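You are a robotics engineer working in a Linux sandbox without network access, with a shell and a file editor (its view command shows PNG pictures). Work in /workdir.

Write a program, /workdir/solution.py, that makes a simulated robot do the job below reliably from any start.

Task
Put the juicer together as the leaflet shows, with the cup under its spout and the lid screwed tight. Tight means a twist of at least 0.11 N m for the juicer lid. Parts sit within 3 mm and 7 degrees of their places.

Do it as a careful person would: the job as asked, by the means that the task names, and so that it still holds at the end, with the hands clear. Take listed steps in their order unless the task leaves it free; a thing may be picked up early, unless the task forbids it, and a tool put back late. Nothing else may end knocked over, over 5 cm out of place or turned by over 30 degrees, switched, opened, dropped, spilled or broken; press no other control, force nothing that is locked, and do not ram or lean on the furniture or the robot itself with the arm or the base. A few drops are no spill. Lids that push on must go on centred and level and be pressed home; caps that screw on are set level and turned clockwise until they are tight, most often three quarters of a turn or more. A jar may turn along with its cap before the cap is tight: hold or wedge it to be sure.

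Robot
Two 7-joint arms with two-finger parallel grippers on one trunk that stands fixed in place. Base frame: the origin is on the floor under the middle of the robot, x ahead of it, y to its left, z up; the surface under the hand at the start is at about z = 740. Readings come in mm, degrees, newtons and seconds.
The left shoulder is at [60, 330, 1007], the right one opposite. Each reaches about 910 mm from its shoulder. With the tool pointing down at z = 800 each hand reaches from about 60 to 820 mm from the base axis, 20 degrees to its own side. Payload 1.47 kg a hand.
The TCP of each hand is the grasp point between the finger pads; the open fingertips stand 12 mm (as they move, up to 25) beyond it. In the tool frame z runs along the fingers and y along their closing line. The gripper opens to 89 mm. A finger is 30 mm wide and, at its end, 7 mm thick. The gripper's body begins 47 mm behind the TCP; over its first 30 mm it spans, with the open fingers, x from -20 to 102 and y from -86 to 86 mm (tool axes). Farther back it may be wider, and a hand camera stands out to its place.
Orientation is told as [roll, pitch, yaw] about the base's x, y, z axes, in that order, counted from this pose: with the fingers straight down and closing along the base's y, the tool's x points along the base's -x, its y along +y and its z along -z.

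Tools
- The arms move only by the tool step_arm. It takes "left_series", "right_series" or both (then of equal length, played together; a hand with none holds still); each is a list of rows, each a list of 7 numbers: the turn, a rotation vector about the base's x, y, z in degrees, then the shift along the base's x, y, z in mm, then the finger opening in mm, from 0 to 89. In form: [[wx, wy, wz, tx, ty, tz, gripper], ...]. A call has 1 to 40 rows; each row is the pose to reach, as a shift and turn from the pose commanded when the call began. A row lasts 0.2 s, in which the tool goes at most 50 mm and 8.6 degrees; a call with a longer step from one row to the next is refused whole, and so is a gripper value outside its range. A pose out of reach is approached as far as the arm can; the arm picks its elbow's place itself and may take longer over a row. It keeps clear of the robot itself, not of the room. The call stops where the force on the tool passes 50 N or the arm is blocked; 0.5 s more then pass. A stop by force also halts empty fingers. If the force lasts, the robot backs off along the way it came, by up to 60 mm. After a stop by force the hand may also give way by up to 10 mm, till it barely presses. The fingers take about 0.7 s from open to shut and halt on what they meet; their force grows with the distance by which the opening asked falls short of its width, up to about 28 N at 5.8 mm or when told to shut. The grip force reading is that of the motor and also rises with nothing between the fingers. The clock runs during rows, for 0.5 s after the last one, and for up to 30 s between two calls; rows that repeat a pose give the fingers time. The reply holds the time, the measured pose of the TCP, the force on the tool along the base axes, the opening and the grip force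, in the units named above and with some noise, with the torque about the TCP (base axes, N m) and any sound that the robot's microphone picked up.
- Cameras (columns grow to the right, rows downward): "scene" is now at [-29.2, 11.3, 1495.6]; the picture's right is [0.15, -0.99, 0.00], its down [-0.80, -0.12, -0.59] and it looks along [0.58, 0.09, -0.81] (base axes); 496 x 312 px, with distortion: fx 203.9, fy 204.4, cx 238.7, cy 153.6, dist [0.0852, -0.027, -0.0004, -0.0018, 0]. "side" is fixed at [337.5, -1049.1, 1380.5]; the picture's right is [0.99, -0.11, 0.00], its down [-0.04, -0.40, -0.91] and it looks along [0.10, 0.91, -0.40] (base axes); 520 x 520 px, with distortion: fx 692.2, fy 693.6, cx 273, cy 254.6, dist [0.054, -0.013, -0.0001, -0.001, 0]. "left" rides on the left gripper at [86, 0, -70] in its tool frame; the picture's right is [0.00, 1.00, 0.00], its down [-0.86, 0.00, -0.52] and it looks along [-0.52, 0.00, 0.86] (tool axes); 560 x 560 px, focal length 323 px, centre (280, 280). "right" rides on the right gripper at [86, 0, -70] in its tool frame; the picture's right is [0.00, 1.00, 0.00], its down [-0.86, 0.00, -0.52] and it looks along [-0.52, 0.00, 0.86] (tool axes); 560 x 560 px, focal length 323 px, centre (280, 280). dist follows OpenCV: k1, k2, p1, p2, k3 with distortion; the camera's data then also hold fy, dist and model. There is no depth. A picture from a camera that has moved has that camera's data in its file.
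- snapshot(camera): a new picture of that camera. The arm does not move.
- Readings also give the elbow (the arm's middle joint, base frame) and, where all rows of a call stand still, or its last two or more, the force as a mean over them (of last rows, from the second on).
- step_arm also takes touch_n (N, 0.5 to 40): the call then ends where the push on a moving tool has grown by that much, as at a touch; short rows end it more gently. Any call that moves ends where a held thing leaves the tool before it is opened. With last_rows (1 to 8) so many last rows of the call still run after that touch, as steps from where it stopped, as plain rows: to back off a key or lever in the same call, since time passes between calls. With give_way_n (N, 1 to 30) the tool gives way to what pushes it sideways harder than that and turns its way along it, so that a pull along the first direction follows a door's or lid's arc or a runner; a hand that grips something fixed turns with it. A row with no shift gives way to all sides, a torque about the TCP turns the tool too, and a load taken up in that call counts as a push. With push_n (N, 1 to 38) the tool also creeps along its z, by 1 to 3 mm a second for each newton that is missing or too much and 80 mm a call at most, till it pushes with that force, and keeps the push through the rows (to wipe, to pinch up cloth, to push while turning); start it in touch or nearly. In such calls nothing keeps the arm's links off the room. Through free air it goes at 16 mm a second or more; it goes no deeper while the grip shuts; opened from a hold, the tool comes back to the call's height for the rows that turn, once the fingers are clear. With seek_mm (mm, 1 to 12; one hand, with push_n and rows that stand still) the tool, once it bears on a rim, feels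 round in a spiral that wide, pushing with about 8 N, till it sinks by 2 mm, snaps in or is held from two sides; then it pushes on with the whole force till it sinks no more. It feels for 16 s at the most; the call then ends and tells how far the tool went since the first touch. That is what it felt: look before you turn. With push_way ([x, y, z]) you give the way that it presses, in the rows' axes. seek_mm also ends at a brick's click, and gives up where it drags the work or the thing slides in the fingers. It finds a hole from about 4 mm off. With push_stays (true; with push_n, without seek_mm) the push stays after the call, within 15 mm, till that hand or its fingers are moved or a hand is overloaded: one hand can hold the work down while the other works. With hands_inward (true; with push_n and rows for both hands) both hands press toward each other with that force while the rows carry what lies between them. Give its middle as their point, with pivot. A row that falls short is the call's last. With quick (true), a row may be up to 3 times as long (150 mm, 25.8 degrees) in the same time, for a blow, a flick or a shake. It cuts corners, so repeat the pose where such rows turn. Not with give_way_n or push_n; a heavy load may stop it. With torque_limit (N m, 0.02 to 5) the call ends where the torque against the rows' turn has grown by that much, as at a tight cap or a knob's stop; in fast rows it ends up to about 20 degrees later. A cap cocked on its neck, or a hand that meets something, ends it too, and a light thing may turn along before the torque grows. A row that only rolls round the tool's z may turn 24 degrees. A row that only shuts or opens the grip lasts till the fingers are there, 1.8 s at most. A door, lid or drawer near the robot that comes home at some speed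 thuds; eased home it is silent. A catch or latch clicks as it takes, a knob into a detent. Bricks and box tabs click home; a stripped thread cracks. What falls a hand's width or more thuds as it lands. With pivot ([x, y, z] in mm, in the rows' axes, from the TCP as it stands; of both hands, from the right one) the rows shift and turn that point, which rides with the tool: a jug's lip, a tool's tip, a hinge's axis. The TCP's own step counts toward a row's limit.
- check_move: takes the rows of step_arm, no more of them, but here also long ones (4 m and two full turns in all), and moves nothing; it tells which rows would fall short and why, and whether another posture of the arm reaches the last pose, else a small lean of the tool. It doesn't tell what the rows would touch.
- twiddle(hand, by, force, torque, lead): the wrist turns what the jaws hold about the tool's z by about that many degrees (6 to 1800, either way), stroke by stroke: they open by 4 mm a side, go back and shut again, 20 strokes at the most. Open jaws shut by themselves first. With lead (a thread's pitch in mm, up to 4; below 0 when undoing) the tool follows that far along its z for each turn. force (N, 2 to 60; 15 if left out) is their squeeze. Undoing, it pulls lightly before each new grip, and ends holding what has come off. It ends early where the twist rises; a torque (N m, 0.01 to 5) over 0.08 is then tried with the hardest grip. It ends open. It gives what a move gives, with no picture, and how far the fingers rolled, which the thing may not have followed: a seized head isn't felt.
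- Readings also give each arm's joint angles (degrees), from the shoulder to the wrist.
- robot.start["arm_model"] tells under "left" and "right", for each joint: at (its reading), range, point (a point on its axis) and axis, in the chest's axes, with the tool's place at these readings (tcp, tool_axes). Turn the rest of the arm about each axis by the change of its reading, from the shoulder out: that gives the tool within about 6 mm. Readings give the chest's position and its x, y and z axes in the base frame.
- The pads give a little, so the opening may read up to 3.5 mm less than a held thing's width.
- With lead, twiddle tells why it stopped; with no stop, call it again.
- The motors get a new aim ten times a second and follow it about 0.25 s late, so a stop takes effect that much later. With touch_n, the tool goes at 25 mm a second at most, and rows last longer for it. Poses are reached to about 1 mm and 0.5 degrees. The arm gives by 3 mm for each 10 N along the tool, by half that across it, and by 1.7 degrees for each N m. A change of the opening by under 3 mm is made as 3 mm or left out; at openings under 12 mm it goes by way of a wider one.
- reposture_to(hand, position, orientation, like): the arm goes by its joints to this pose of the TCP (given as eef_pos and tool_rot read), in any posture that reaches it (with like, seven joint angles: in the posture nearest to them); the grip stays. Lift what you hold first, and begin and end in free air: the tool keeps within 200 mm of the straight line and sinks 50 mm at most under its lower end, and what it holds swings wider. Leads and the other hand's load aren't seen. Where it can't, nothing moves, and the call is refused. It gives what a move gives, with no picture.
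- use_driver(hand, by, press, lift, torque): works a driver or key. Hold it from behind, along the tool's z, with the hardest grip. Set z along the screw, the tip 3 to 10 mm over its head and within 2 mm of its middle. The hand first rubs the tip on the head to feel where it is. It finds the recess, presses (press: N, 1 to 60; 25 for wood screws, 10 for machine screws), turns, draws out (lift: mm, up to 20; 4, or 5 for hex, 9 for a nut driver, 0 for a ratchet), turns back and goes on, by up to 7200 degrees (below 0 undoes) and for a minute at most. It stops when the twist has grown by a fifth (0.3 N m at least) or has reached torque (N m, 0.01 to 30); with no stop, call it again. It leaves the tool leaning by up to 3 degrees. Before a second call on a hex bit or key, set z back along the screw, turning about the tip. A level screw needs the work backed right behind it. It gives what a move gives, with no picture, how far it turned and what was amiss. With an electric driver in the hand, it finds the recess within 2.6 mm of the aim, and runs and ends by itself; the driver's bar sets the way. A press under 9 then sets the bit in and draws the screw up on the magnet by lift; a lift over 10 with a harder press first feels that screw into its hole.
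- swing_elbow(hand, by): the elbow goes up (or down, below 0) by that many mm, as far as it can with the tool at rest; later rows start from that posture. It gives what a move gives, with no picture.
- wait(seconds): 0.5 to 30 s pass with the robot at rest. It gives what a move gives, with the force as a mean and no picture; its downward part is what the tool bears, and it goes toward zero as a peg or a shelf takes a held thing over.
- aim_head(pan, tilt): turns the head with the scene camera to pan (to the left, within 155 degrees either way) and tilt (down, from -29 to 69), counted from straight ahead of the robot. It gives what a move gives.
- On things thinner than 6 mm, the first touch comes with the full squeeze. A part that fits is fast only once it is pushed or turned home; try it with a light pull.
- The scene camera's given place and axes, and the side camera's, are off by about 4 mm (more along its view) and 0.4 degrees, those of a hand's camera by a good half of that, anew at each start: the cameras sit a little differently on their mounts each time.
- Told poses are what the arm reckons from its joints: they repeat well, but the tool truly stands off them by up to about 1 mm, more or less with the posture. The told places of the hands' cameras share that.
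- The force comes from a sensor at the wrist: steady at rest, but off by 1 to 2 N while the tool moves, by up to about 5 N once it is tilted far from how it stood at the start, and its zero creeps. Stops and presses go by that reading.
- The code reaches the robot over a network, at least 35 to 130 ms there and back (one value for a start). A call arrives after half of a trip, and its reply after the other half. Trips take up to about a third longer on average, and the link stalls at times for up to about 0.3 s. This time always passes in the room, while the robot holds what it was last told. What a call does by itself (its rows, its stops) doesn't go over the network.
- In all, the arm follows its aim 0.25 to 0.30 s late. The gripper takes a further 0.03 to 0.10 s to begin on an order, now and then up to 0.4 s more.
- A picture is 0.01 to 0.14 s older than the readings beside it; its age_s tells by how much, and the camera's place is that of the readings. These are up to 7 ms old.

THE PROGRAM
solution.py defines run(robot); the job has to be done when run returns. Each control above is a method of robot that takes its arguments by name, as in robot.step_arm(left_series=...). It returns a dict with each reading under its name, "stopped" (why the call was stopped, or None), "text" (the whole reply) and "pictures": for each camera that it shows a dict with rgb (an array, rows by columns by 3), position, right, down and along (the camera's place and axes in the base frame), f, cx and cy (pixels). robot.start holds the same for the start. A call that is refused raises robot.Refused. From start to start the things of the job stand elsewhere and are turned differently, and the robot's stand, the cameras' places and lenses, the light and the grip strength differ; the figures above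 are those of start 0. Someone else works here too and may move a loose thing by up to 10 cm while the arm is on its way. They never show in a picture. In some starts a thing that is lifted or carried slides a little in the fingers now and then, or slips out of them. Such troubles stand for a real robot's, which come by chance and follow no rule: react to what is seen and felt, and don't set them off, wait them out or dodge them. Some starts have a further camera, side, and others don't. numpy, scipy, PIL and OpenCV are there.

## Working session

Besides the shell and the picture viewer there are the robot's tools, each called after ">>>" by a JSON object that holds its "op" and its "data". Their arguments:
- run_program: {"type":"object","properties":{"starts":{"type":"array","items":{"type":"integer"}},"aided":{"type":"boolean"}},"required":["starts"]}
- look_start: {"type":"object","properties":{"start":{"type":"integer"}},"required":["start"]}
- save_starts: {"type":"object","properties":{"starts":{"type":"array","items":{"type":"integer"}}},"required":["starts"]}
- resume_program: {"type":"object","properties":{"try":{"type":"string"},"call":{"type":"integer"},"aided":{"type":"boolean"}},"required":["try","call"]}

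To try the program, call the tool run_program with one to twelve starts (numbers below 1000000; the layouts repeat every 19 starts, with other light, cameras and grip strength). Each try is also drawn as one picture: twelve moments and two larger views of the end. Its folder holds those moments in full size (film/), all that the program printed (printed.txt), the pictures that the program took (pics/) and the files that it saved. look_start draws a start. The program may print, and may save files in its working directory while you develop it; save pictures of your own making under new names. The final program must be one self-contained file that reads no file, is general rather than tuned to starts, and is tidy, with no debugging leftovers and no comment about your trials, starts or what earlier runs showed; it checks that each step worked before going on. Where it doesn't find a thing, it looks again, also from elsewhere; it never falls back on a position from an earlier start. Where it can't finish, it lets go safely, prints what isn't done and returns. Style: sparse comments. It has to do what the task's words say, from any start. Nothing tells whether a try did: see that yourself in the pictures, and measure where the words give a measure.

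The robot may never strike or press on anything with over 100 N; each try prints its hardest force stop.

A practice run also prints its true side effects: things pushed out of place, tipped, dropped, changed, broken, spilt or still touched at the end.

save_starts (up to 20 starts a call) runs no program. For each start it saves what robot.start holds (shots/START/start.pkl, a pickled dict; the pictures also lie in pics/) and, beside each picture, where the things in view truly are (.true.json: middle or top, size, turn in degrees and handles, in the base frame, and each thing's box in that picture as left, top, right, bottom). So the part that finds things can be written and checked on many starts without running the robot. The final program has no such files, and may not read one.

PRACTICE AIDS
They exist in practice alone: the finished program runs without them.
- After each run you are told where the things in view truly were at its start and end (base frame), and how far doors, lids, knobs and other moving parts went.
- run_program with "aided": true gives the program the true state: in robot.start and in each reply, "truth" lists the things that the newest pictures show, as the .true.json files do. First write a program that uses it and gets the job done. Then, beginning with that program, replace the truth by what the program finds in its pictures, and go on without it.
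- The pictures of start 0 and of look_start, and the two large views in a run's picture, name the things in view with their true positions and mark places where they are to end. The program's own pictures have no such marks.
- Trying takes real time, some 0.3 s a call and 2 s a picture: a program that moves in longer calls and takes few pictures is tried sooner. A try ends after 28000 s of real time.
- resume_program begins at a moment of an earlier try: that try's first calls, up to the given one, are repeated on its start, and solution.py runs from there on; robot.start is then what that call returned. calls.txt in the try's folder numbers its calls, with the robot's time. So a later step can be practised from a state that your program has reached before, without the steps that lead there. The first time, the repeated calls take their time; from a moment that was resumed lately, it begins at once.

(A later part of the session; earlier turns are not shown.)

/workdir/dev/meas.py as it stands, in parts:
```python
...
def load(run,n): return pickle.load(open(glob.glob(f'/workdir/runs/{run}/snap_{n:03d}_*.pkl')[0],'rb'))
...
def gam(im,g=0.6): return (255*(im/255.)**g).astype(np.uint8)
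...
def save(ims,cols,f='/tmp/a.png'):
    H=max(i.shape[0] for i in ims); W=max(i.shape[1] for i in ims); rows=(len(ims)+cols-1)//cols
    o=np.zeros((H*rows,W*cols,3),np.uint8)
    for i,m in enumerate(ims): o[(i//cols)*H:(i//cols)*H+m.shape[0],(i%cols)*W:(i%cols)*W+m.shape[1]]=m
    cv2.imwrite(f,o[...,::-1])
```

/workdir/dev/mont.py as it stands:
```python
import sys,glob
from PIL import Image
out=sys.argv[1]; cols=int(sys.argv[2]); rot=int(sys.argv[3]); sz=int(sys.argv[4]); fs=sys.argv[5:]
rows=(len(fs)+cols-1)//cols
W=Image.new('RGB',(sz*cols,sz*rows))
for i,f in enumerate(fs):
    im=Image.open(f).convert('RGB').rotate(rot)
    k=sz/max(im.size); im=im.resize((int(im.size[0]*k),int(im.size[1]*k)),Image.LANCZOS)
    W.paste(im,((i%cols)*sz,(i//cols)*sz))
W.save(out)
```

```bash
cd /workdir; cat > dev/base.py <<'EOF'
import numpy as np, cv2, pickle, os
from scipy.spatial.transform import Rotation as Rot
R0=np.diag([-1.,1.,-1.])
def rpy(r,p,y): return Rot.from_euler('xyz',[r,p,y],degrees=True).as_matrix()@R0
def uv(a): return np.array([np.cos(np.radians(a)),np.sin(np.radians(a)),0])
class Dev:
    def __init__(s,robot):
        s.r=robot; s.last=robot.start; s.grip={h:89.0 if robot.start[h+'_finger_gap']>86 else 0.0 for h in('left','right')}; s.n=0
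        s.truth={}; s.upd(robot.start); s.cmd={h:s.pose(h) for h in s.grip}
    def upd(s,rep):
        s.last={**s.last,**rep}
        for t in rep.get('truth') or []: s.truth[t['name']]=t
        return rep
    def pose(s,h): return np.array(s.last[h+'_eef_pos'],float), rpy(*s.last[h+'_tool_rot'])
    def go(s,h,p=None,R=None,g=None,v=40,w=8,hold=0,**kw):
        p0,Ra=s.cmd[h]
        p=p0 if p is None else np.array(p,float); R=Ra if R is None else R
        if g is not None: s.grip[h]=g
        rv=Rot.from_matrix(R@Ra.T).as_rotvec(degrees=True); d=p-p0
        n=int(max(1,np.ceil(np.linalg.norm(d)/v),np.ceil(np.linalg.norm(rv)/w)))
        n=min(n,40-hold)
        rows=[[*(rv*(i+1)/n),*(d*(i+1)/n),s.grip[h]] for i in range(n)]
        rows+=[rows[-1]]*hold
        rows=[[float(x) for x in r] for r in rows]
        rep=s.upd(s.r.step_arm(**{h+'_series':rows[:40]},**kw))
        q,Q=s.pose(h)
        s.cmd[h]=(q,Q) if rep['stopped'] or np.linalg.norm(q-p)>2.5 or 'push_n' in kw else (p,R)
        if np.linalg.norm(q-p)>2.5 and not kw: print('SHORT',h,p.round(1),q,s.last[h+'_tool_rot'],rep['stopped'])
        return rep
    def snap(s,c,tag=''):
        rep=s.upd(s.r.snapshot(camera=c)); pic=rep['pictures'][c]
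        s.n+=1
        pickle.dump(dict(pic=pic,cam=c,truth=s.truth,rep={k:v for k,v in s.last.items() if k!="pictures"}),open(f'snap_{s.n:03d}_{tag}.pkl','wb'))
        return pic
    def say(s,h,tag='',*names):
        L=s.last; print(tag,'t',L['time_s'],L[h+'_eef_pos'],L[h+'_tool_rot'],'F',L[h+'_force'],'T',L[h+'_torque'],'gap',L[h+'_finger_gap'],'gf',L[h+'_gripper_force'],[l[:150] for l in L['text'].split('\n') if not l.startswith(('left','right','chest','head','time'))])
        for n in names: print('      ',n,*[v for k,v in s.truth[n].items() if k not in('box','size','name')])
EOF
cat dev/base.py > solution.py; cat >> solution.py <<'EOF'
def run(robot):
    D=Dev(robot); Z=np.array([0,0,1.])
    def c(n,z): return np.array([*D.truth[n]['centre'][:2],z])
    my=D.truth['juicer motor']['yaw']; m=c('juicer motor',0)-41*uv(my)
    def cycle(h,n,p,yaw,g0,g1,q,yaw2,g2,top,zfree):
        R=rpy(0,0,yaw); R2=rpy(0,0,yaw2)
        D.go(h,[p[0],p[1],max(top,D.cmd[h][0][2])],R,g=89)
        D.go(h,p+70*Z); D.snap(h,'pre_'+n)
        D.go(h,p+40*Z,g=g0,hold=1)
        D.go(h,p,v=15); D.go(h,g=g1,hold=2); D.say(h,'grip',n)
        D.go(h,[p[0],p[1],top],v=25); D.say(h,'lift',n); D.snap(h,'held_'+n)
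        D.go(h,[q[0],q[1],top],R2,v=30)
        D.go(h,[q[0],q[1],zfree],v=15); D.say(h,'over',n); D.snap(h,'over_'+n)
        D.go(h,q-6*Z,v=4,touch_n=5); D.say(h,'set',n); D.snap(h,'set_'+n)
        if n=='juicer lid':
            D.go(h,push_n=6,hold=4); D.say(h,'push',n)
            for i in range(3):
                D.upd(robot.twiddle(hand=h,by=360,force=30,torque=0.2,lead=3)); D.say(h,'tw',n,'juicer bowl','juicer motor'); print(D.last['text'][-400:])
                if 'twist' in D.last['text']: break
            D.cmd[h]=D.pose(h)
        D.go(h,g=g2,hold=1); D.say(h,'rel',n)
        D.go(h,D.cmd[h][0]*[1,1,0]+top*Z,v=25); D.snap(h,'after_'+n); D.say(h,'done',n)
    D.go('left',[330,380,1080])
    cycle('right','juice cup',c('juice cup',820),-40,85,0,m+110*uv(my)+830*Z,my-180,75,1000,850)
    D.go('right',[350,-330,1080],rpy(0,0,0))
    by=D.truth['juicer bowl']['yaw']; b=c('juicer bowl',831)-24*uv(by)
    y1=30; y2=y1+my-by
    cycle('left','juicer bowl',b+54.5*uv(y1+90),y1,30,0,m+951*Z+54.5*uv(y2+90),y2,25,1020,992)
    cycle('left','wiper cage',c('wiper cage',805),10,58,80,m+929*Z,10,58,1040,1015)
    D.go('left',[330,380,1080])
    cycle('right','juicer sieve',c('juicer sieve',819),0,50,72,m+943*Z,0,50,1050,1035)
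    D.go('right',[350,-330,1080],rpy(0,0,0))
    cycle('left','juicer auger',c('juicer auger',828),10,45,0,m+955*Z,10,35,1060,1040)
    D.go('left',[330,380,1080])
    cycle('right','juicer lid',c('juicer lid',818),0,80,0,m+1008*Z,0,75,1060,1035)
    cycle('right','food pusher',c('food pusher',843),0,50,0,m+1045*Z,0,45,1135,1130)
    D.go('right',[350,-330,1135],rpy(0,0,0))
    D.snap('scene')
    for n in D.truth: D.say('right','',n) if 'juic' in n else 0
EOF
```

```text
(no output)
```

>>> {"op": "run_program", "data": {"starts": [15], "aided": true}}

```text
start 15: the program ran to its end; ended at 183 s after 121 calls; force stops 0; side effects: none; picture: runs/009_start15/film.png
truly, at the start (base frame, mm): juicer motor middle [491.0, 9.0, 816.0], turned 102.0 degrees; juice cup middle [563.0, -327.0, 782.0], turned 93.0 degrees; juicer bowl middle [489.0, 265.0, 782.0], turned 128.0 degrees; wiper cage middle [310.0, -22.0, 768.0], turned -161.0 degrees; juicer sieve middle [574.0, -196.0, 774.0], turned -82.0 degrees; juicer auger middle [273.0, 228.0, 778.0], turned -175.0 degrees; food pusher middle [458.0, -225.0, 786.0], turned -138.0 degrees; juicer lid middle [303.0, -251.0, 783.0], turned -4.0 degrees; juicer leaflet middle [779.0, -23.0, 873.0], turned -80.0 degrees
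truly, at the end (base frame, mm): juicer motor middle [491.0, 9.0, 816.0], turned 102.0 degrees; juice cup middle [476.0, 77.0, 794.0], turned 54.0 degrees; juicer bowl middle [496.0, -8.0, 902.0], turned 100.0 degrees; wiper cage middle [500.0, -31.0, 893.0], turned -162.0 degrees; juicer sieve middle [500.0, -32.0, 899.0], turned -82.0 degrees; juicer auger middle [500.0, -32.0, 907.0], turned -176.0 degrees; food pusher middle [499.0, -32.0, 1001.0], turned -138.0 degrees; juicer lid middle [500.0, -32.0, 977.0], turned 85.0 degrees; carrying handle middle [295.0, 635.0, 830.0], turned -90.0 degrees; lolly stick middle [345.0, 635.0, 809.0], turned -90.0 degrees; lolly stick middle [405.0, 635.0, 809.0], turned -90.0 degrees; lolly stick middle [465.0, 635.0, 809.0], turned -90.0 degrees; lolly stick middle [525.0, 635.0, 809.0], turned -90.0 degrees; stick holder middle [420.0, 635.0, 780.0], turned -90.0 degrees
 -0.1, 0.0] F [0.3, 0.2, -0.5] T [-0.02, 0.05, 0.0] gap 22.0 gf 27.8 []
       food pusher [457.0, -224.0, 1079.0] -138.0 1 [1033.0, 1125.0]
SHORT right [ 499.5  -31.1 1135. ] [ 497.7  -34.2 1133.3] [-0.5, -0.1, 0.4] None
over t 172.5 [498.5, -30.8, 1128.3] [-0.8, 0.0, 0.9] F [0.1, 0.2, -0.2] T [-0.02, 0.02, 0.01] gap 22.0 gf 27.9 []
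       food pusher [498.0, -31.0, 1072.0] -137.0 1 [1025.0, 1118.0]
set t 177.2 [499.6, -31.9, 1057.8] [-0.3, 0.0, 0.4] F [0.4, 0.2, 0.7] T [0.0, 0.02, -0.01] gap 22.0 gf 27.9 ["stopped in row 20 (right hand): the force on the tool changed by as much as was asked; the commanded pose now lies on the row's line, as far along as "]
       food pusher [499.0, -32.0, 1001.0] -138.0 0 [955.0, 1047.0]
rel t 178.5 [499.6, -31.9, 1057.8] [-0.3, 0.0, 0.4] F [0.2, 0.1, 0.2] T [-0.02, 0.02, -0.01] gap 44.5 gf 0.1 []
       food pusher [499.0, -32.0, 1001.0] -138.0 0 [955.0, 1047.0]
SHORT right [ 499.6  -31.9 1135. ] [ 498.9  -34.2 1133.8] [-0.3, 0.0, 0.4] None
done t 180.3 [498.9, -34.2, 1133.8] [-0.3, 0.0, 0.4] F [0.5, 0.1, 0.1] T [-0.01, 0.07, 0.0] gap 44.9 gf 0.0 ['taken']
       food pusher [499.0, -32.0, 1001.0] -138.0 0 [955.0, 1047.0]
SHORT right [ 350. -330. 1135.] [ 350.4 -327.2 1135.9] [0.3, 0.1, 0.1] None
 t 182.7 [350.4, -327.2, 1135.9] [0.3, 0.1, 0.1] F [0.3, 0.4, 0.3] T [-0.05, 0.05, 0.0] gap 44.5 gf 0.1 ['taken']
       juicer motor [491.0, 9.0, 816.0] 102.0 0 [740.0, 892.0]
 t 182.7 [350.4, -327.2, 1135.9] [0.3, 0.1, 0.1] F [0.3, 0.4, 0.3] T [-0.05, 0.05, 0.0] gap 44.5 gf 0.1 ['taken']
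       juice cup [476.0, 77.0, 794.0] 54.0 0 [752.0, 837.0]
 t 182.7 [350.4, -327.2, 1135.9] [0.3, 0.1, 0.1] F [0.3, 0.4, 0.3] T [-0.05, 0.05, 0.0] gap 44.5 gf 0.1 ['taken']
       juicer bowl [496.0, -8.0, 902.0] 100.0 0 [860.0, 944.0]
 t 182.7 [350.4, -327.2, 1135.9] [0.3, 0.1, 0.1] F [0.3, 0.4, 0.3] T [-0.05, 0.05, 0.0] gap 44.5 gf 0.1 ['taken']
       juicer sieve [500.0, -32.0, 899.0] -82.0 0 [865.0, 933.0]
 t 182.7 [350.4, -327.2, 1135.9] [0.3, 0.1, 0.1] F [0.3, 0.4, 0.3] T [-0.05, 0.05, 0.0] gap 44.5 gf 0.1 ['taken']
       juicer auger [500.0, -32.0, 907.0] -176.0 0 [869.0, 945.0]
 t 182.7 [350.4, -327.2, 1135.9] [0.3, 0.1, 0.1] F [0.3, 0.4, 0.3] T [-0.05, 0.05, 0.0] gap 44.5 gf 0.1 ['taken']
       juicer lid [500.0, -32.0, 977.0] 85.0 0 [934.0, 1021.0]
 t 182.7 [350.4, -327.2, 1135.9] [0.3, 0.1, 0.1] F [0.3, 0.4, 0.3] T [-0.05, 0.05, 0.0] gap 44.5 gf 0.1 ['taken']
       juicer leaflet [779.0, -23.0, 873.0] -80.0 0 [740.0, 1005.0]
```

```bash
cd /workdir; d=$(ls -d runs/* | tail -1); cat $d/printed.txt | cut -c1-330 | head -110 | grep -v "^chest\|^head\|^right_\|^left_"; cp $d/film.png /tmp/a.png
```

```text
grip t 10.4 [562.5, -327.1, 819.8] [0.1, 0.2, -39.9] F [0.1, 0.4, 0.0] T [-0.05, 0.0, 0.0] gap 56.0 gf 27.9 []
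       juice cup [563.0, -326.0, 783.0] 92.0 0 [740.0, 825.0]
lift t 12.6 [562.4, -327.5, 999.9] [0.0, 0.3, -40.0] F [0.0, -0.1, -0.5] T [0.0, 0.01, 0.01] gap 56.0 gf 28.5 []
       juice cup [563.0, -327.0, 963.0] 92.0 0 [920.0, 1005.0]
over t 18.9 [476.4, 76.4, 849.9] [0.0, 0.2, -78.0] F [0.1, 0.0, -0.4] T [0.01, 0.03, 0.01] gap 56.0 gf 27.8 []
       juice cup [476.0, 77.0, 813.0] 54.0 0 [770.0, 855.0]
set t 20.9 [476.5, 77.0, 831.8] [0.0, 0.2, -78.0] F [0.2, 0.3, 0.4] T [-0.04, 0.04, 0.0] gap 56.0 gf 27.4 ["stopped in row 7 (right hand): the force on the tool changed by as much as was asked; the commanded pose now lies on the row's line, as far along as t"]
       juice cup [476.0, 77.0, 794.0] 54.0 0 [752.0, 837.0]
rel t 22.1 [476.5, 76.1, 831.5] [0.0, 0.2, -78.0] F [0.2, 0.3, -0.3] T [-0.04, 0.04, 0.0] gap 75.1 gf 0.2 []
       juice cup [476.0, 77.0, 794.0] 54.0 0 [752.0, 837.0]
done t 24.2 [476.0, 76.6, 1000.1] [0.1, 0.2, -78.0] F [0.2, 0.1, -0.4] T [-0.01, 0.02, 0.0] gap 75.1 gf 0.2 ['taken']
       juice cup [476.0, 77.0, 794.0] 54.0 0 [752.0, 837.0]
grip t 35.5 [476.3, 292.4, 831.0] [0.1, -0.1, 30.0] F [0.4, 0.0, 0.0] T [0.04, 0.04, 0.01] gap 4.8 gf 26.4 []
       juicer bowl [489.0, 266.0, 782.0] 127.0 0 [740.0, 824.0]
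lift t 37.6 [476.6, 292.0, 1020.1] [0.3, 0.0, 30.0] F [-0.4, -0.1, -1.7] T [0.08, -0.03, 0.0] gap 4.8 gf 27.1 []
       juicer bowl [489.0, 265.0, 971.0] 127.0 0 [929.0, 1013.0]
over t 41.4 [496.0, 23.0, 992.6] [0.0, -0.1, 4.4] F [-0.2, -0.1, -1.0] T [0.08, -0.03, 0.0] gap 4.8 gf 26.4 []
       juicer bowl [496.0, -7.0, 944.0] 101.0 0 [902.0, 986.0]
set t 44.6 [496.0, 22.4, 951.0] [0.0, -0.1, 3.9] F [-0.2, -0.4, -0.2] T [0.04, -0.02, 0.0] gap 4.8 gf 26.5 ["stopped in row 12 (left hand): the force on the tool changed by as much as was asked; the commanded pose now lies on the row's line, as far along as t"]
       juicer bowl [495.0, -7.0, 902.0] 101.0 0 [860.0, 944.0]
rel t 45.9 [496.1, 22.5, 951.0] [0.0, 0.0, 3.9] F [-0.3, 0.0, -0.1] T [0.0, -0.05, 0.0] gap 24.8 gf 0.1 []
       juicer bowl [495.0, -7.0, 902.0] 101.0 0 [860.0, 944.0]
done t 47.0 [495.9, 23.0, 1020.0] [0.0, -0.1, 3.9] F [-0.1, -0.1, 0.0] T [0.02, -0.02, 0.0] gap 24.8 gf 0.0 ['taken']
       juicer bowl [495.0, -7.0, 902.0] 101.0 0 [860.0, 944.0]
grip t 53.8 [309.6, -22.1, 805.2] [0.0, 0.2, 10.3] F [0.0, -0.3, -0.3] T [0.04, 0.0, 0.0] gap 80.0 gf 0.1 []
       wiper cage [308.0, -22.0, 772.0] -161.0 3 [741.0, 803.0]
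lift t 56.4 [309.2, -21.5, 1040.1] [0.0, 0.2, 10.3] F [-0.5, 0.2, 0.0] T [-0.02, -0.09, -0.01] gap 80.0 gf 0.1 []
       wiper cage [308.0, -22.0, 1007.0] -161.0 3 [976.0, 1038.0]
over t 59.4 [499.2, -30.9, 1014.3] [0.0, 0.1, 10.1] F [-0.2, -0.1, -0.4] T [0.03, -0.04, -0.01] gap 80.0 gf 0.0 []
       wiper cage [498.0, -31.0, 981.0] -161.0 3 [951.0, 1012.0]
set t 64.6 [499.5, -31.6, 925.5] [-0.2, 0.0, 10.1] F [-0.6, -0.2, 3.8] T [0.04, -0.05, -0.02] gap 80.9 gf 0.1 []
       wiper cage [500.0, -31.0, 893.0] -161.0 0 [865.0, 921.0]
SHORT left [499.5 -31.6 925.5] [498.9 -30.3 922.9] [-0.1, 0.0, 10.0] None
rel t 66.0 [498.9, -30.3, 922.9] [-0.1, 0.0, 10.0] F [-0.1, 0.0, -0.1] T [0.01, -0.01, -0.01] gap 58.4 gf 0.1 []
       wiper cage [500.0, -30.0, 893.0] -161.0 0 [865.0, 921.0]
done t 67.6 [499.0, -30.8, 1039.7] [-0.1, 0.0, 10.1] F [-0.4, 0.4, -0.4] T [-0.05, -0.05, -0.01] gap 58.4 gf 0.1 ['taken']
       wiper cage [500.0, -30.0, 893.0] -161.0 0 [865.0, 921.0]
grip t 77.9 [574.1, -196.6, 818.1] [-0.2, 0.0, 0.2] F [0.3, -0.1, -0.9] T [0.02, 0.04, 0.0] gap 72.0 gf 0.0 []
       juicer sieve [574.0, -196.0, 777.0] -82.0 1 [743.0, 812.0]
lift t 80.5 [573.9, -196.5, 1048.7] [-0.2, 0.1, 0.1] F [0.1, 0.0, -1.2] T [0.0, 0.0, -0.01] gap 72.0 gf 0.0 []
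       juicer sieve [574.0, -196.0, 1008.0] -82.0 1 [973.0, 1043.0]
over t 83.3 [499.9, -31.9, 1034.5] [-0.2, -0.1, 0.1] F [0.2, 0.1, -0.9] T [0.0, 0.03, -0.01] gap 72.0 gf 0.1 []
       juicer sieve [500.0, -31.0, 994.0] -82.0 1 [959.0, 1028.0]
set t 88.9 [500.0, -31.3, 939.5] [-0.2, -0.1, 0.1] F [0.8, -0.5, 3.5] T [0.04, 0.06, -0.02] gap 72.8 gf 0.1 []
       juicer sieve [500.0, -30.0, 899.0] -82.0 0 [865.0, 933.0]
SHORT right [500.  -31.3 939.5] [499.7 -32.1 936.3] [-0.2, -0.1, 0.1] None
rel t 90.4 [499.7, -32.1, 936.3] [-0.2, -0.1, 0.1] F [0.2, 0.1, -0.2] T [-0.01, 0.05, -0.01] gap 50.1 gf 0.1 []
       juicer sieve [500.0, -31.0, 899.0] -81.0 0 [865.0, 933.0]
done t 91.9 [499.3, -31.4, 1050.4] [-0.2, -0.1, 0.2] F [0.1, 0.1, -0.1] T [-0.01, 0.01, -0.02] gap 50.1 gf 0.2 ['taken']
       juicer sieve [500.0, -31.0, 899.0] -81.0 0 [865.0, 933.0]
grip t 102.0 [272.7, 227.3, 828.2] [0.0, 0.3, 10.0] F [0.1, 0.2, 0.1] T [-0.03, 0.03, -0.02] gap 16.0 gf 28.2 []
       juicer auger [274.0, 227.0, 778.0] -175.0 0 [740.0, 816.0]
lift t 104.5 [273.2, 227.1, 1060.0] [0.1, 0.4, 10.0] F [0.3, -0.4, -1.2] T [0.06, 0.05, -0.01] gap 16.0 gf 28.2 []
       juicer auger [274.0, 227.0, 1010.0] -175.0 0 [972.0, 1048.0]
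over t 109.3 [499.6, -31.0, 1040.0] [0.1, 0.2, 10.0] F [0.1, 0.2, -1.0] T [-0.03, 0.03, -0.01] gap 16.0 gf 27.9 []
       juicer auger [500.0, -31.0, 990.0] -175.0 0 [952.0, 1028.0]
set t 114.6 [500.0, -31.0, 957.0] [0.0, 0.2, 10.0] F [-0.3, 0.1, 0.4] T [-0.01, -0.03, -0.01] gap 16.0 gf 28.4 ["stopped in row 23 (left hand): the force on the tool changed by as much as was asked; the commanded pose now lies on the row's line, as far along as t"]
       juicer auger [501.0, -31.0, 907.0] -175.0 0 [869.0, 945.0]
rel t 115.9 [500.0, -31.0, 956.9] [0.0, 0.2, 10.0] F [-0.1, -0.1, 0.1] T [0.02, 0.0, -0.01] gap 35.2 gf 0.0 []
       juicer auger [501.0, -31.0, 907.0] -175.0 0 [869.0, 945.0]
done t 117.4 [499.4, -30.5, 1059.7] [0.1, 0.3, 10.0] F [-0.4, -0.3, -0.7] T [0.05, -0.06, -0.02] gap 34.8 gf 0.1 ['taken']
       juicer auger [501.0, -31.0, 907.0] -175.0 0 [869.0, 945.0]
grip t 127.7 [303.1, -250.3, 818.3] [-0.1, 0.1, 0.2] F [0.5, -0.1, -0.1] T [-0.01, 0.04, 0.0] gap 48.8 gf 27.7 []
       juicer lid [303.0, -250.0, 784.0] -4.0 0 [740.0, 827.0]
lift t 130.3 [302.1, -250.6, 1060.3] [-0.2, 0.1, 0.2] F [0.0, 0.1, -1.1] T [-0.01, 0.01, -0.02] gap 48.8 gf 27.9 []
       juicer lid [302.0, -251.0, 1026.0] -4.0 0 [982.0, 1069.0]
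over t 133.9 [499.3, -30.6, 1035.0] [-0.2, 0.0, 0.1] F [0.2, -0.1, -1.2] T [0.03, 0.03, -0.01] gap 48.8 gf 27.8 []
       juicer lid [499.0, -30.0, 1000.0] -4.0 0 [957.0, 1044.0]
set t 136.0 [499.7, -31.1, 1015.6] [-0.1, -0.1, 0.2] F [0.3, -0.4, 0.2] T [0.04, 0.01, -0.01] gap 48.8 gf 27.8 ["stopped in row 8 (right hand): the force on the tool changed by as much as was asked; the commanded pose now lies on the row's line, as far along as t"]
       juicer lid [499.0, -31.0, 981.0] -4.0 0 [938.0, 1025.0]
push t 137.7 [499.6, -31.1, 1015.6] [-0.1, -0.2, 0.1] F [2.6, -0.4, 5.1] T [-0.05, 0.03, 0.0] gap 48.8 gf 27.5 []
       juicer lid [499.0, -31.0, 981.0] -4.0 0 [938.0, 1025.0]
tw t 155.2 [498.8, -31.0, 1012.3] [-0.2, -0.2, 133.9] F [0.2, 0.2, 0.2] T [-0.03, 0.02, 0.0] gap 73.2 gf 0.0 ['fingers rolled: 248.0', 'strokes: 3', 'stopped: the twist at the wrist rose to the torque asked for']
       juicer lid [500.0, -31.0, 977.0] 85.0 0 [934.0, 1021.0]
       juicer bowl [496.0, -8.0, 902.0] 100.0 0 [860.0, 944.0]
       juicer motor [491.0, 9.0, 816.0] 102.0 0 [740.0, 892.0]
rque: [-0.03, 0.02, 0.0]
fingers rolled: 248.0
strokes: 3
stopped: the twist at the wrist rose to the torque asked for
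rel t 156.2 [498.8, -31.0, 1012.3] [-0.2, -0.2, 133.9] F [0.1, 0.2, 0.1] T [-0.04, 0.02, 0.0] gap 73.2 gf 0.0 []
       juicer lid [500.0, -31.0, 977.0] 85.0 0 [934.0, 1021.0]
done t 157.1 [498.5, -30.8, 1060.4] [-0.2, -0.2, 133.9] F [0.2, 0.2, 0.3] T [-0.03, 0.02, -0.02] gap 73.2 gf 0.0 ['taken']
       juicer lid [500.0, -31.0, 977.0] 85.0 0 [934.0, 1021.0]
grip t 166.5 [458.1, -224.8, 842.9] [0.1, -0.1, 0.0] F [0.0, 0.0, -0.1] T [0.02, -0.01, -0.01] gap 22.0 gf 28.2 []
       food pusher [458.0, -224.0, 786.0] -138.0 1 [740.0, 833.0]
lift t 169.5 [457.7, -224.8, 1135.4] [0.1, -0.1, 0.0] F [0.3, 0.2, -0.5] T [-0.02, 0.05, 0.0] gap 22.0 gf 27.8 []
       food pusher [457.0, -224.0, 1079.0] -138.0 1 [1033.0, 1125.0]
SHORT right [ 499.5  -31.1 1135. ] [ 497.7  -34.2 1133.3] [-0.5, -0.1, 0.4] None
over t 172.5 [498.5, -30.8, 1128.3] [-0.8, 0.0, 0.9] F [0.1, 0.2, -0.2] T [-0.02, 0.02, 0.01] gap 22.0 gf 27.9 []
       food pusher [498.0, -31.0, 1072.0] -137.0 1 [1025.0, 1118.0]
set t 177.2 [499.6, -31.9, 1057.8] [-0.3, 0.0, 0.4] F [0.4, 0.2, 0.7] T [0.0, 0.02, -0.01] gap 22.0 gf 27.9 ["stopped in row 20 (right hand): the force on the tool changed by as much as was asked; the commanded pose now lies on the row's line, as far along as "]
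       food pusher [499.0, -32.0, 1001.0] -138.0 0 [955.0, 1047.0]
rel t 178.5 [499.6, -31.9, 1057.8] [-0.3, 0.0, 0.4] F [0.2, 0.1, 0.2] T [-0.02, 0.02, -0.01] gap 44.5 gf 0.1 []
       food pusher [499.0, -32.0, 1001.0] -138.0 0 [955.0, 1047.0]
SHORT right [ 499.6  -31.9 1135. ] [ 498.9  -34.2 1133.8] [-0.3, 0.0, 0.4] None
done t 180.3 [498.9, -34.2, 1133.8] [-0.3, 0.0, 0.4] F [0.5, 0.1, 0.1] T [-0.01, 0.07, 0.0] gap 44.9 gf 0.0 ['taken']
       food pusher [499.0, -32.0, 1001.0] -138.0 0 [955.0, 1047.0]
SHORT right [ 350. -330. 1135.] [ 350.4 -327.2 1135.9] [0.3, 0.1, 0.1] None
 t 182.7 [350.4, -327.2, 1135.9] [0.3, 0.1, 0.1] F [0.3, 0.4, 0.3] T [-0.05, 0.05, 0.0] gap 44.5 gf 0.1 ['taken']
       juicer motor [491.0, 9.0, 816.0] 102.0 0 [740.0, 892.0]
 t 182.7 [350.4, -327.2, 1135.9] [0.3, 0.1, 0.1] F [0.3, 0.4, 0.3] T [-0.05, 0.05, 0.0] gap 44.5 gf 0.1 ['taken']
       juice cup [476.0, 77.0, 794.0] 54.0 0 [752.0, 837.0]
```

View /tmp/a.png

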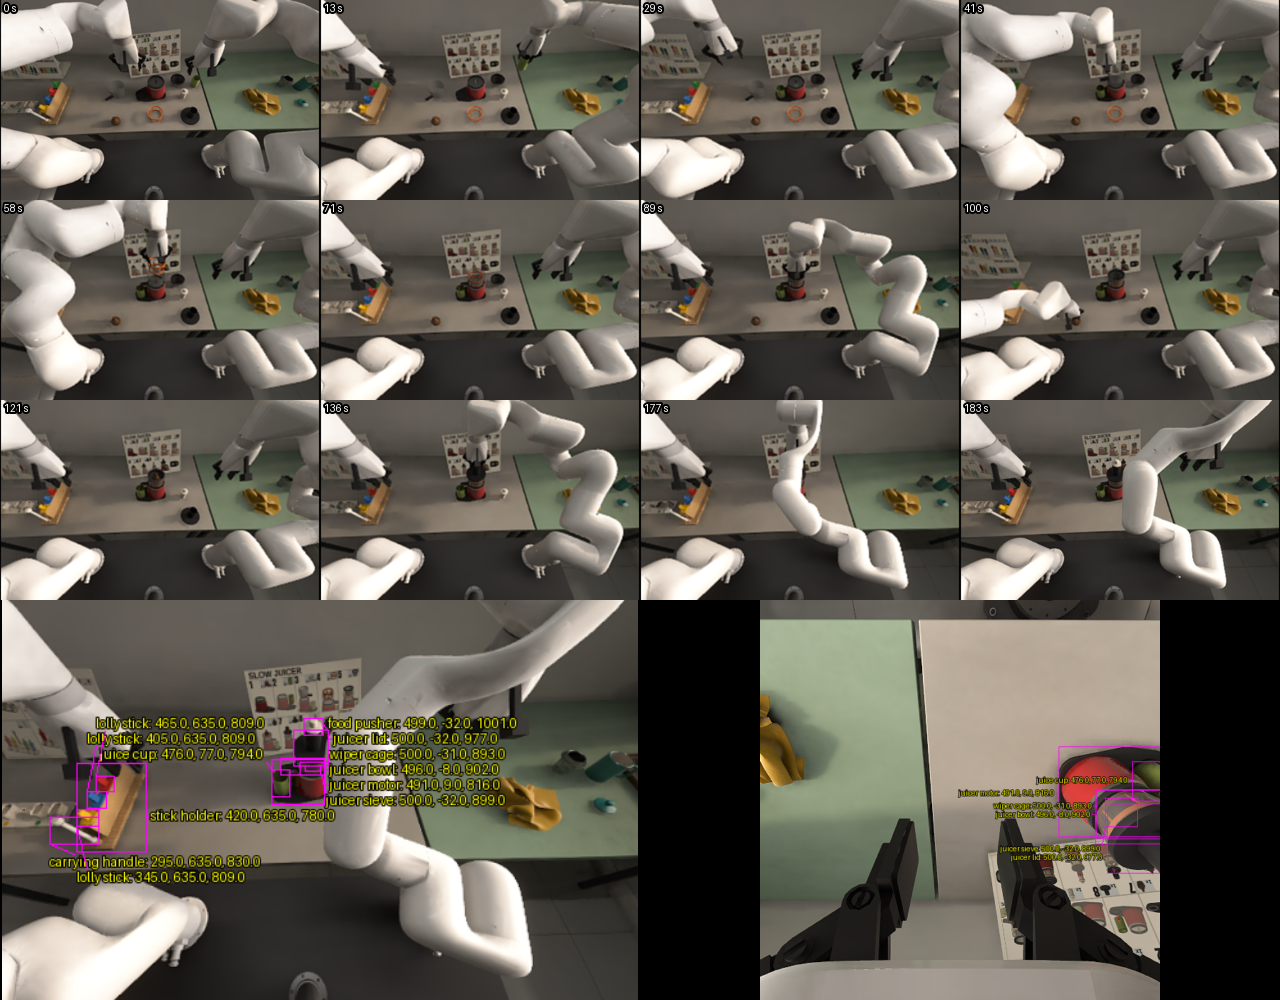

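```bash
cd /workdir; cat > /tmp/m6.py <<'EOF'
import sys; sys.path.insert(0,'/workdir/dev')
from meas import *
from base import rpy
for f in sorted(glob.glob('runs/009_start15/snap_*.pkl')):
    S=pickle.load(open(f,'rb')); d=S['rep']; h=S['cam']
    if h=='scene': h='right'
    if 'set_' in f or 'after' in f: continue
    print(f[23:-4],h,d[h+'_eef_pos'],round(d[h+'_tool_rot'][2]),d[h+'_joint angles'],d[h+'_elbow'])
EOF
python3 /tmp/m6.py; cd runs/009_start15/pics; ls *.png | tr '\n' ' '; python3 /workdir/dev/mont.py /tmp/a.png 7 0 285 $(ls *.png | grep -v ^000 | grep -v scene | awk '{a[NR]=$0} END{for(j=1;j<=5;j++) for(i=0;i<7;i++) print a[i*5+j]}')
```

```text
01_pre_juice cup right [562.8, -327.2, 889.9] -40 [118.8, -26.3, -112.1, 115.0, -28.7, 58.0, -119.4] [173.8, -436.1, 1260.8]
02_held_juice cup right [562.4, -327.5, 999.9] -40 [111.0, -19.0, -101.9, 104.5, -19.2, 72.6, -125.5] [146.0, -410.0, 1280.9]
03_over_juice cup right [476.4, 76.4, 849.9] -78 [174.2, -51.8, -112.3, 95.3, -51.0, 69.0, -27.8] [305.9, -305.8, 1172.0]
06_pre_juicer bowl left [476.4, 292.2, 901.5] 30 [32.1, -5.4, -26.5, 133.7, -3.1, 51.3, -142.3] [88.9, 340.0, 1303.1]
07_held_juicer bowl left [476.6, 292.0, 1020.1] 30 [30.7, -12.5, -23.1, 120.2, -5.4, 71.5, -140.2] [57.1, 355.9, 1304.0]
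08_over_juicer bowl left [496.0, 23.0, 992.6] 4 [47.2, 11.6, -13.3, 98.7, 2.8, 69.9, -142.4] [143.1, 258.0, 1284.1]
11_pre_wiper cage left [309.8, -21.7, 874.9] 10 [53.7, 0.1, 0.8, 133.2, 0.2, 46.8, -115.2] [91.3, 287.0, 1299.9]
12_held_wiper cage left [309.2, -21.5, 1040.1] 10 [57.1, -9.3, -2.3, 114.9, -0.2, 74.4, -114.8] [64.1, 327.1, 1305.1]
13_over_wiper cage left [499.2, -30.9, 1014.3] 10 [45.9, 18.4, -8.0, 85.7, 2.7, 76.2, -132.2] [163.9, 232.9, 1268.7]
16_pre_juicer sieve right [573.4, -196.3, 888.1] 0 [131.7, -74.8, -82.1, 103.9, -73.5, 93.9, -123.0] [285.9, -505.0, 1091.1]
17_held_juicer sieve right [573.9, -196.5, 1048.7] 0 [137.6, -62.2, -72.3, 85.7, -62.2, 107.8, -128.0] [280.0, -463.1, 1157.9]
18_over_juicer sieve right [499.9, -31.9, 1034.5] 0 [155.0, -59.5, -76.1, 88.3, -59.2, 103.0, -109.4] [304.0, -388.1, 1167.0]
21_pre_juicer auger left [273.7, 227.1, 898.1] 10 [34.6, -46.4, -9.1, 165.7, -7.4, 60.7, -138.0] [-80.9, 437.0, 1247.0]
22_held_juicer auger left [273.2, 227.1, 1060.0] 10 [36.0, -48.5, -6.5, 140.0, -4.7, 88.6, -138.1] [-86.2, 442.9, 1240.0]
23_over_juicer auger left [499.6, -31.0, 1040.0] 10 [40.4, 18.6, -1.4, 81.1, 0.6, 80.6, -130.9] [170.2, 238.1, 1268.1]
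26_pre_juicer lid right [302.2, -249.7, 887.8] 0 [95.5, -92.7, -60.1, 157.1, -62.9, 103.9, -105.1] [133.1, -618.0, 1018.9]
27_held_juicer lid right [302.1, -250.6, 1060.3] 0 [105.3, -77.5, -37.7, 132.9, -41.0, 114.9, -104.4] [164.0, -589.0, 1110.9]
28_over_juicer lid right [499.3, -30.6, 1035.0] 0 [154.1, -55.3, -79.4, 88.6, -55.1, 99.7, -111.1] [294.1, -387.0, 1182.0]
31_pre_food pusher right [458.3, -225.4, 913.1] 0 [108.6, 41.9, -104.1, 131.1, 44.2, 68.5, 160.3] [49.0, -137.0, 1232.9]
32_held_food pusher right [457.7, -224.8, 1135.4] 0 [105.4, 38.6, -121.0, 99.2, 33.1, 101.0, 165.0] [60.0, -161.9, 1252.8]
33_over_food pusher right [498.5, -30.8, 1128.3] 1 [68.8, 75.4, -137.8, 67.1, 92.8, 139.3, 175.2] [191.9, -87.9, 1119.1]
36_ right [350.4, -327.2, 1135.9] 0 [72.4, 75.7, -145.6, 112.6, 45.8, 130.4, 115.4] [170.9, -78.1, 1121.1]
000_left.png 000_right.png 000_scene.png 000_side.png 005_right.png 011_right.png 015_right.png 017_right.png 021_right.png 026_left.png 032_left.png 036_left.png 038_left.png 042_left.png 045_left.png 051_left.png 055_left.png 058_left.png 061_left.png 066_right.png 072_right.png 076_right.png 079_right.png 082_right.png 087_left.png 093_left.png 097_left.png 100_left.png 103_left.png 108_right.png 114_right.png 117_right.png 120_right.png 126_right.png 129_right.png 135_right.png 138_right.png 141_right.png 144_right.png 146_scene.png 
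```

View /tmp/a.png

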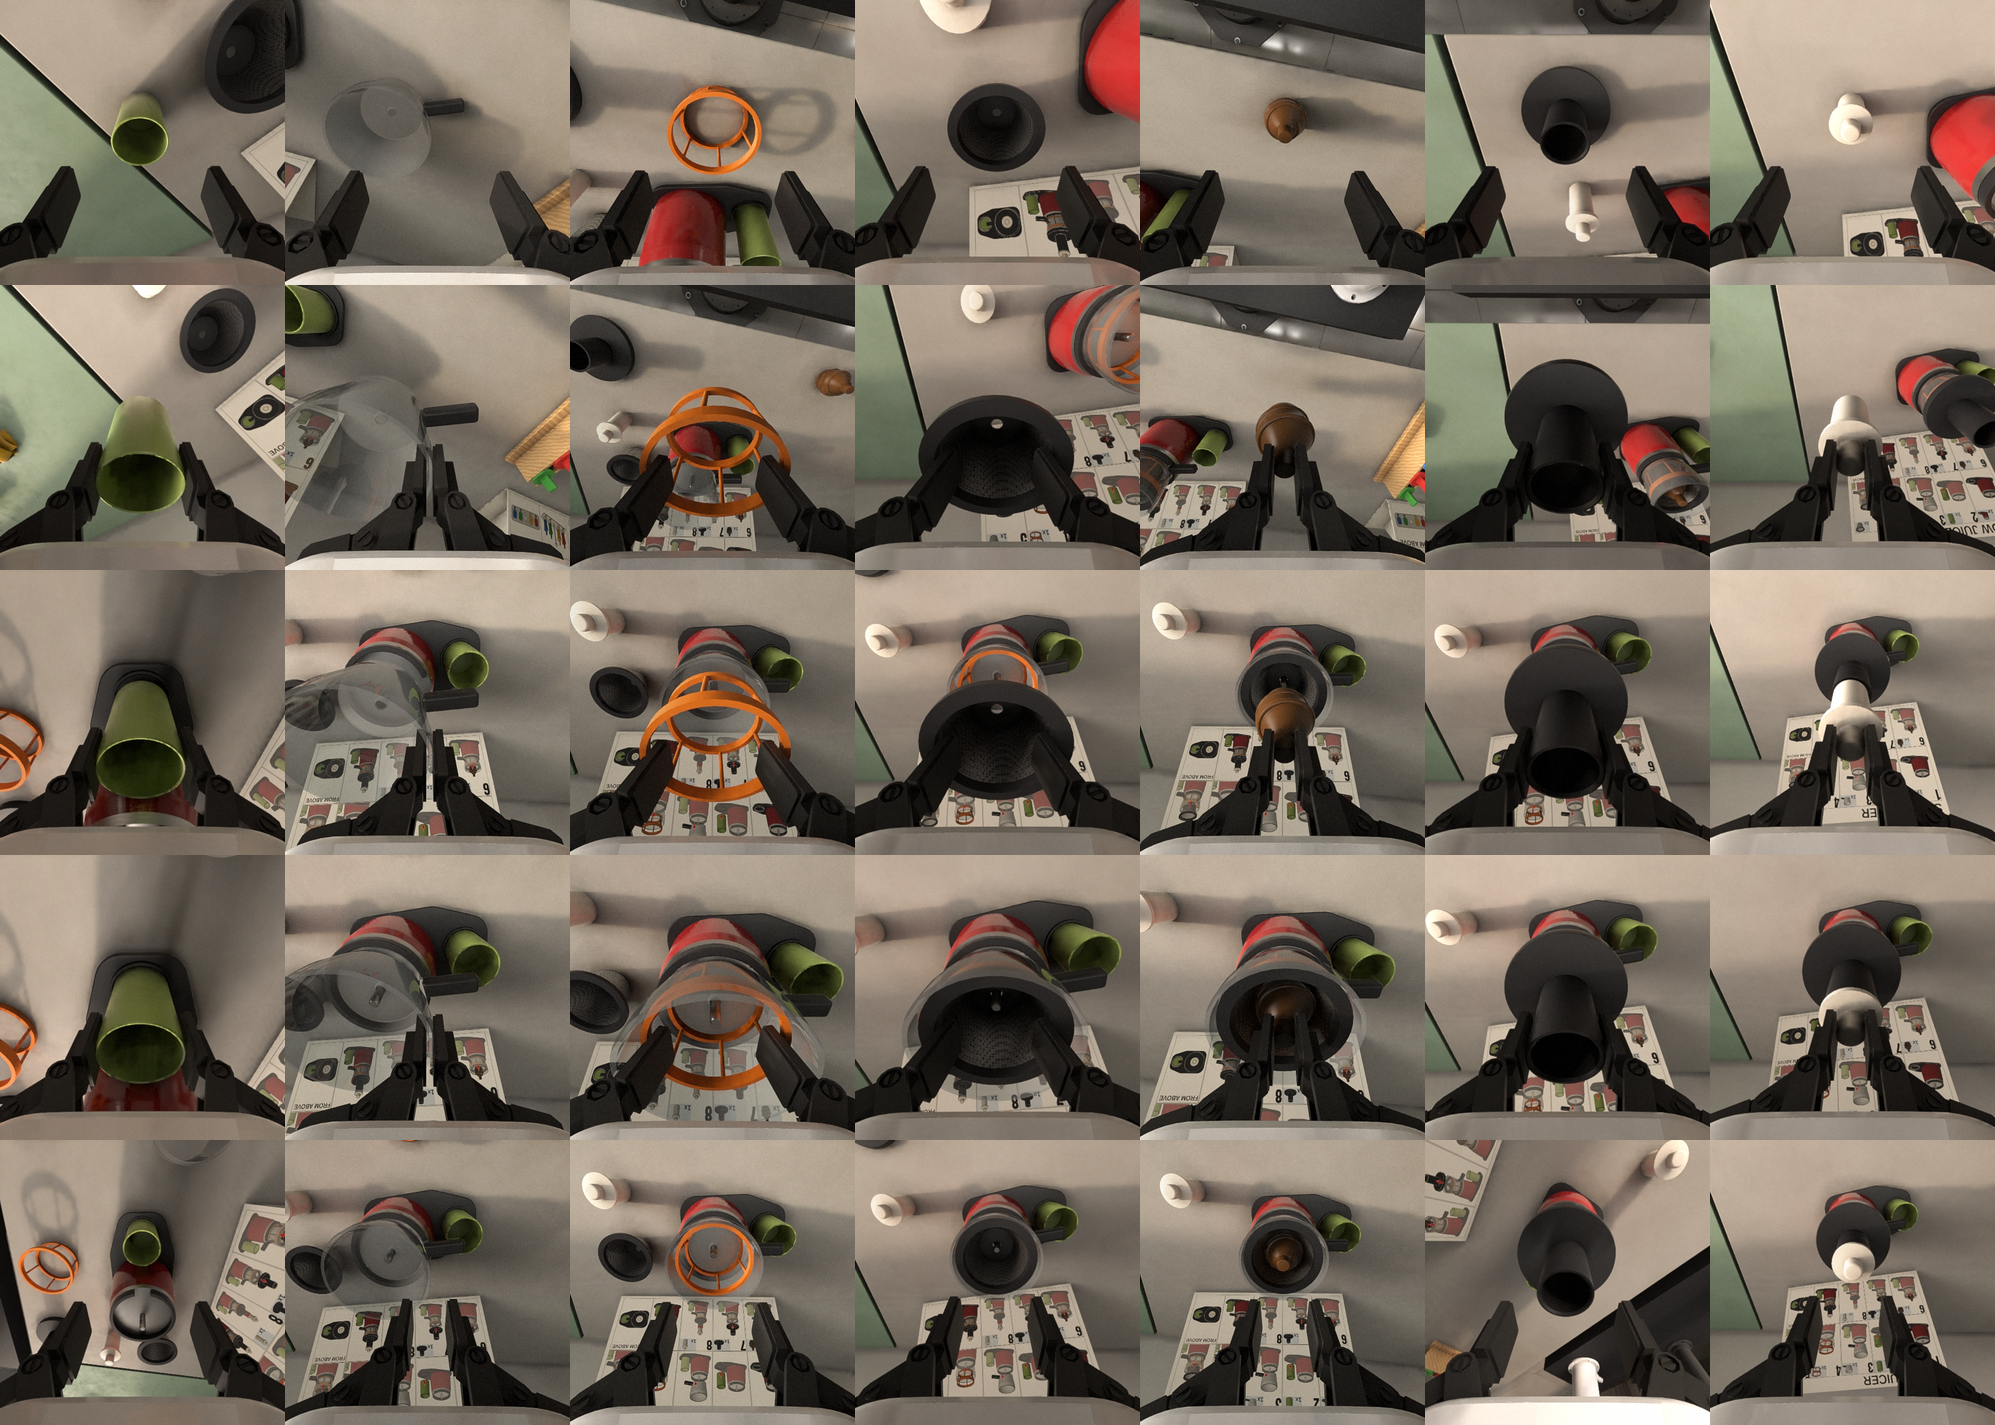

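```bash
cd /workdir; cat > /tmp/fing.py <<'EOF'
import sys; sys.path.insert(0,'/workdir/dev')
from meas import *
from base import rpy
from scipy.optimize import least_squares
from scipy.spatial.transform import Rotation as Rot
a=np.radians(31.14); A0=np.array([[0,1,0],[-np.cos(a),0,-np.sin(a)],[-np.sin(a),0,np.cos(a)]]).T; C0=np.array([85.66,0,-70.43])
def cam(k): 
    A=A0@Rot.from_rotvec(np.radians(k[3:])).as_matrix()
    return dict(position=C0+A0@k[:3],right=A[:,0],down=A[:,1],along=A[:,2],f=322.9,cx=280.,cy=280.)
c=cam(np.array([-1.03+.7,-1.04+.3,-1.74+.2,-0.18,0.02,-0.3]))
def back(u,v,ax,val):
    u=(u+.5)/3.4-.5; v=(v+.5)/3.4-.5+290
    d=c['along']+c['right']*(u-280)/322.9+c['down']*(v-280)/322.9
    return c['position']+d*(val-c['position'][ax])/d[ax]
# dark side on the right of the direction of travel (picture, left finger)
S=[((195,530),(340,295),0,15),((362,277),(432,165),0,15),((445,155),(492,155),0,15),((522,180),(560,330),1,-44.4),((555,378),(442,690),1,-44.4),((400,745),(365,745),0,-15),((115,556),(172,544),0,18),((20,628),(92,566),0,18)]
segs=[np.array([back(*p,ax,val),back(*q,ax,val)]) for p,q,ax,val in S]
for s in segs: print(s.round(1).ravel())
for p in [(0,893),(100,838),(200,808),(290,797),(900,790)]: print(p,back(*p,2,-47).round(1),back(*p,0,30).round(1),back(*p,0,37).round(1))
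EOF
python3 /tmp/fing.py; python3 - <<'EOF'
import sys; sys.path.insert(0,'/workdir/dev')
from meas import *
p=load('005_start15',7)['pic']; q=pickle.load(open('/workdir/shots/12/start.pkl','rb'))['pictures']['side']; r=pickle.load(open('/workdir/shots/11/start.pkl','rb'))['pictures']['scene']
ims=[cv2.resize(gam(p['rgb'][130:330,280:480],.7),None,fx=3.5,fy=3.5,interpolation=cv2.INTER_CUBIC),cv2.resize(gam(q['rgb'][0:200,220:420],.7),None,fx=3.5,fy=3.5,interpolation=cv2.INTER_CUBIC)]
save(ims,2)
EOF
```

```text
[ 15.  -51.9 -27.4  15.  -51.9  -6.7]
[ 15.  -51.   -4.7  15.  -50.8   9.6]
[ 15.  -50.1  11.1  15.  -45.5  11.1]
[  9.7 -44.4  13.4 -12.4 -44.4  13. ]
[-15.8 -44.4   9.2 -16.4 -44.4 -22.6]
[-15.  -45.6 -27.5 -15.  -48.5 -27.5]
[ 18.  -53.8 -31.   18.  -50.7 -30.2]
[ 18.  -56.7 -35.5  18.  -54.9 -31.6]
(0, 893) [ 13.8 -51.2 -47. ] [ 30.  -39.9 -52.4] [ 37.  -35.1 -54.7]
(100, 838) [ 20.6 -43.1 -47. ] [ 30.  -37.1 -50.4] [ 37.  -32.6 -53. ]
(200, 808) [ 24.  -36.9 -47. ] [ 30.  -33.4 -49.3] [ 37.  -29.3 -52. ]
(290, 797) [ 25.2 -32.1 -47. ] [ 30.  -29.6 -48.9] [ 37.  -26.  -51.6]
(900, 790) [ 26.2  -2.6 -47. ] [ 30.   -2.5 -48.5] [ 37.   -2.2 -51.3]
```

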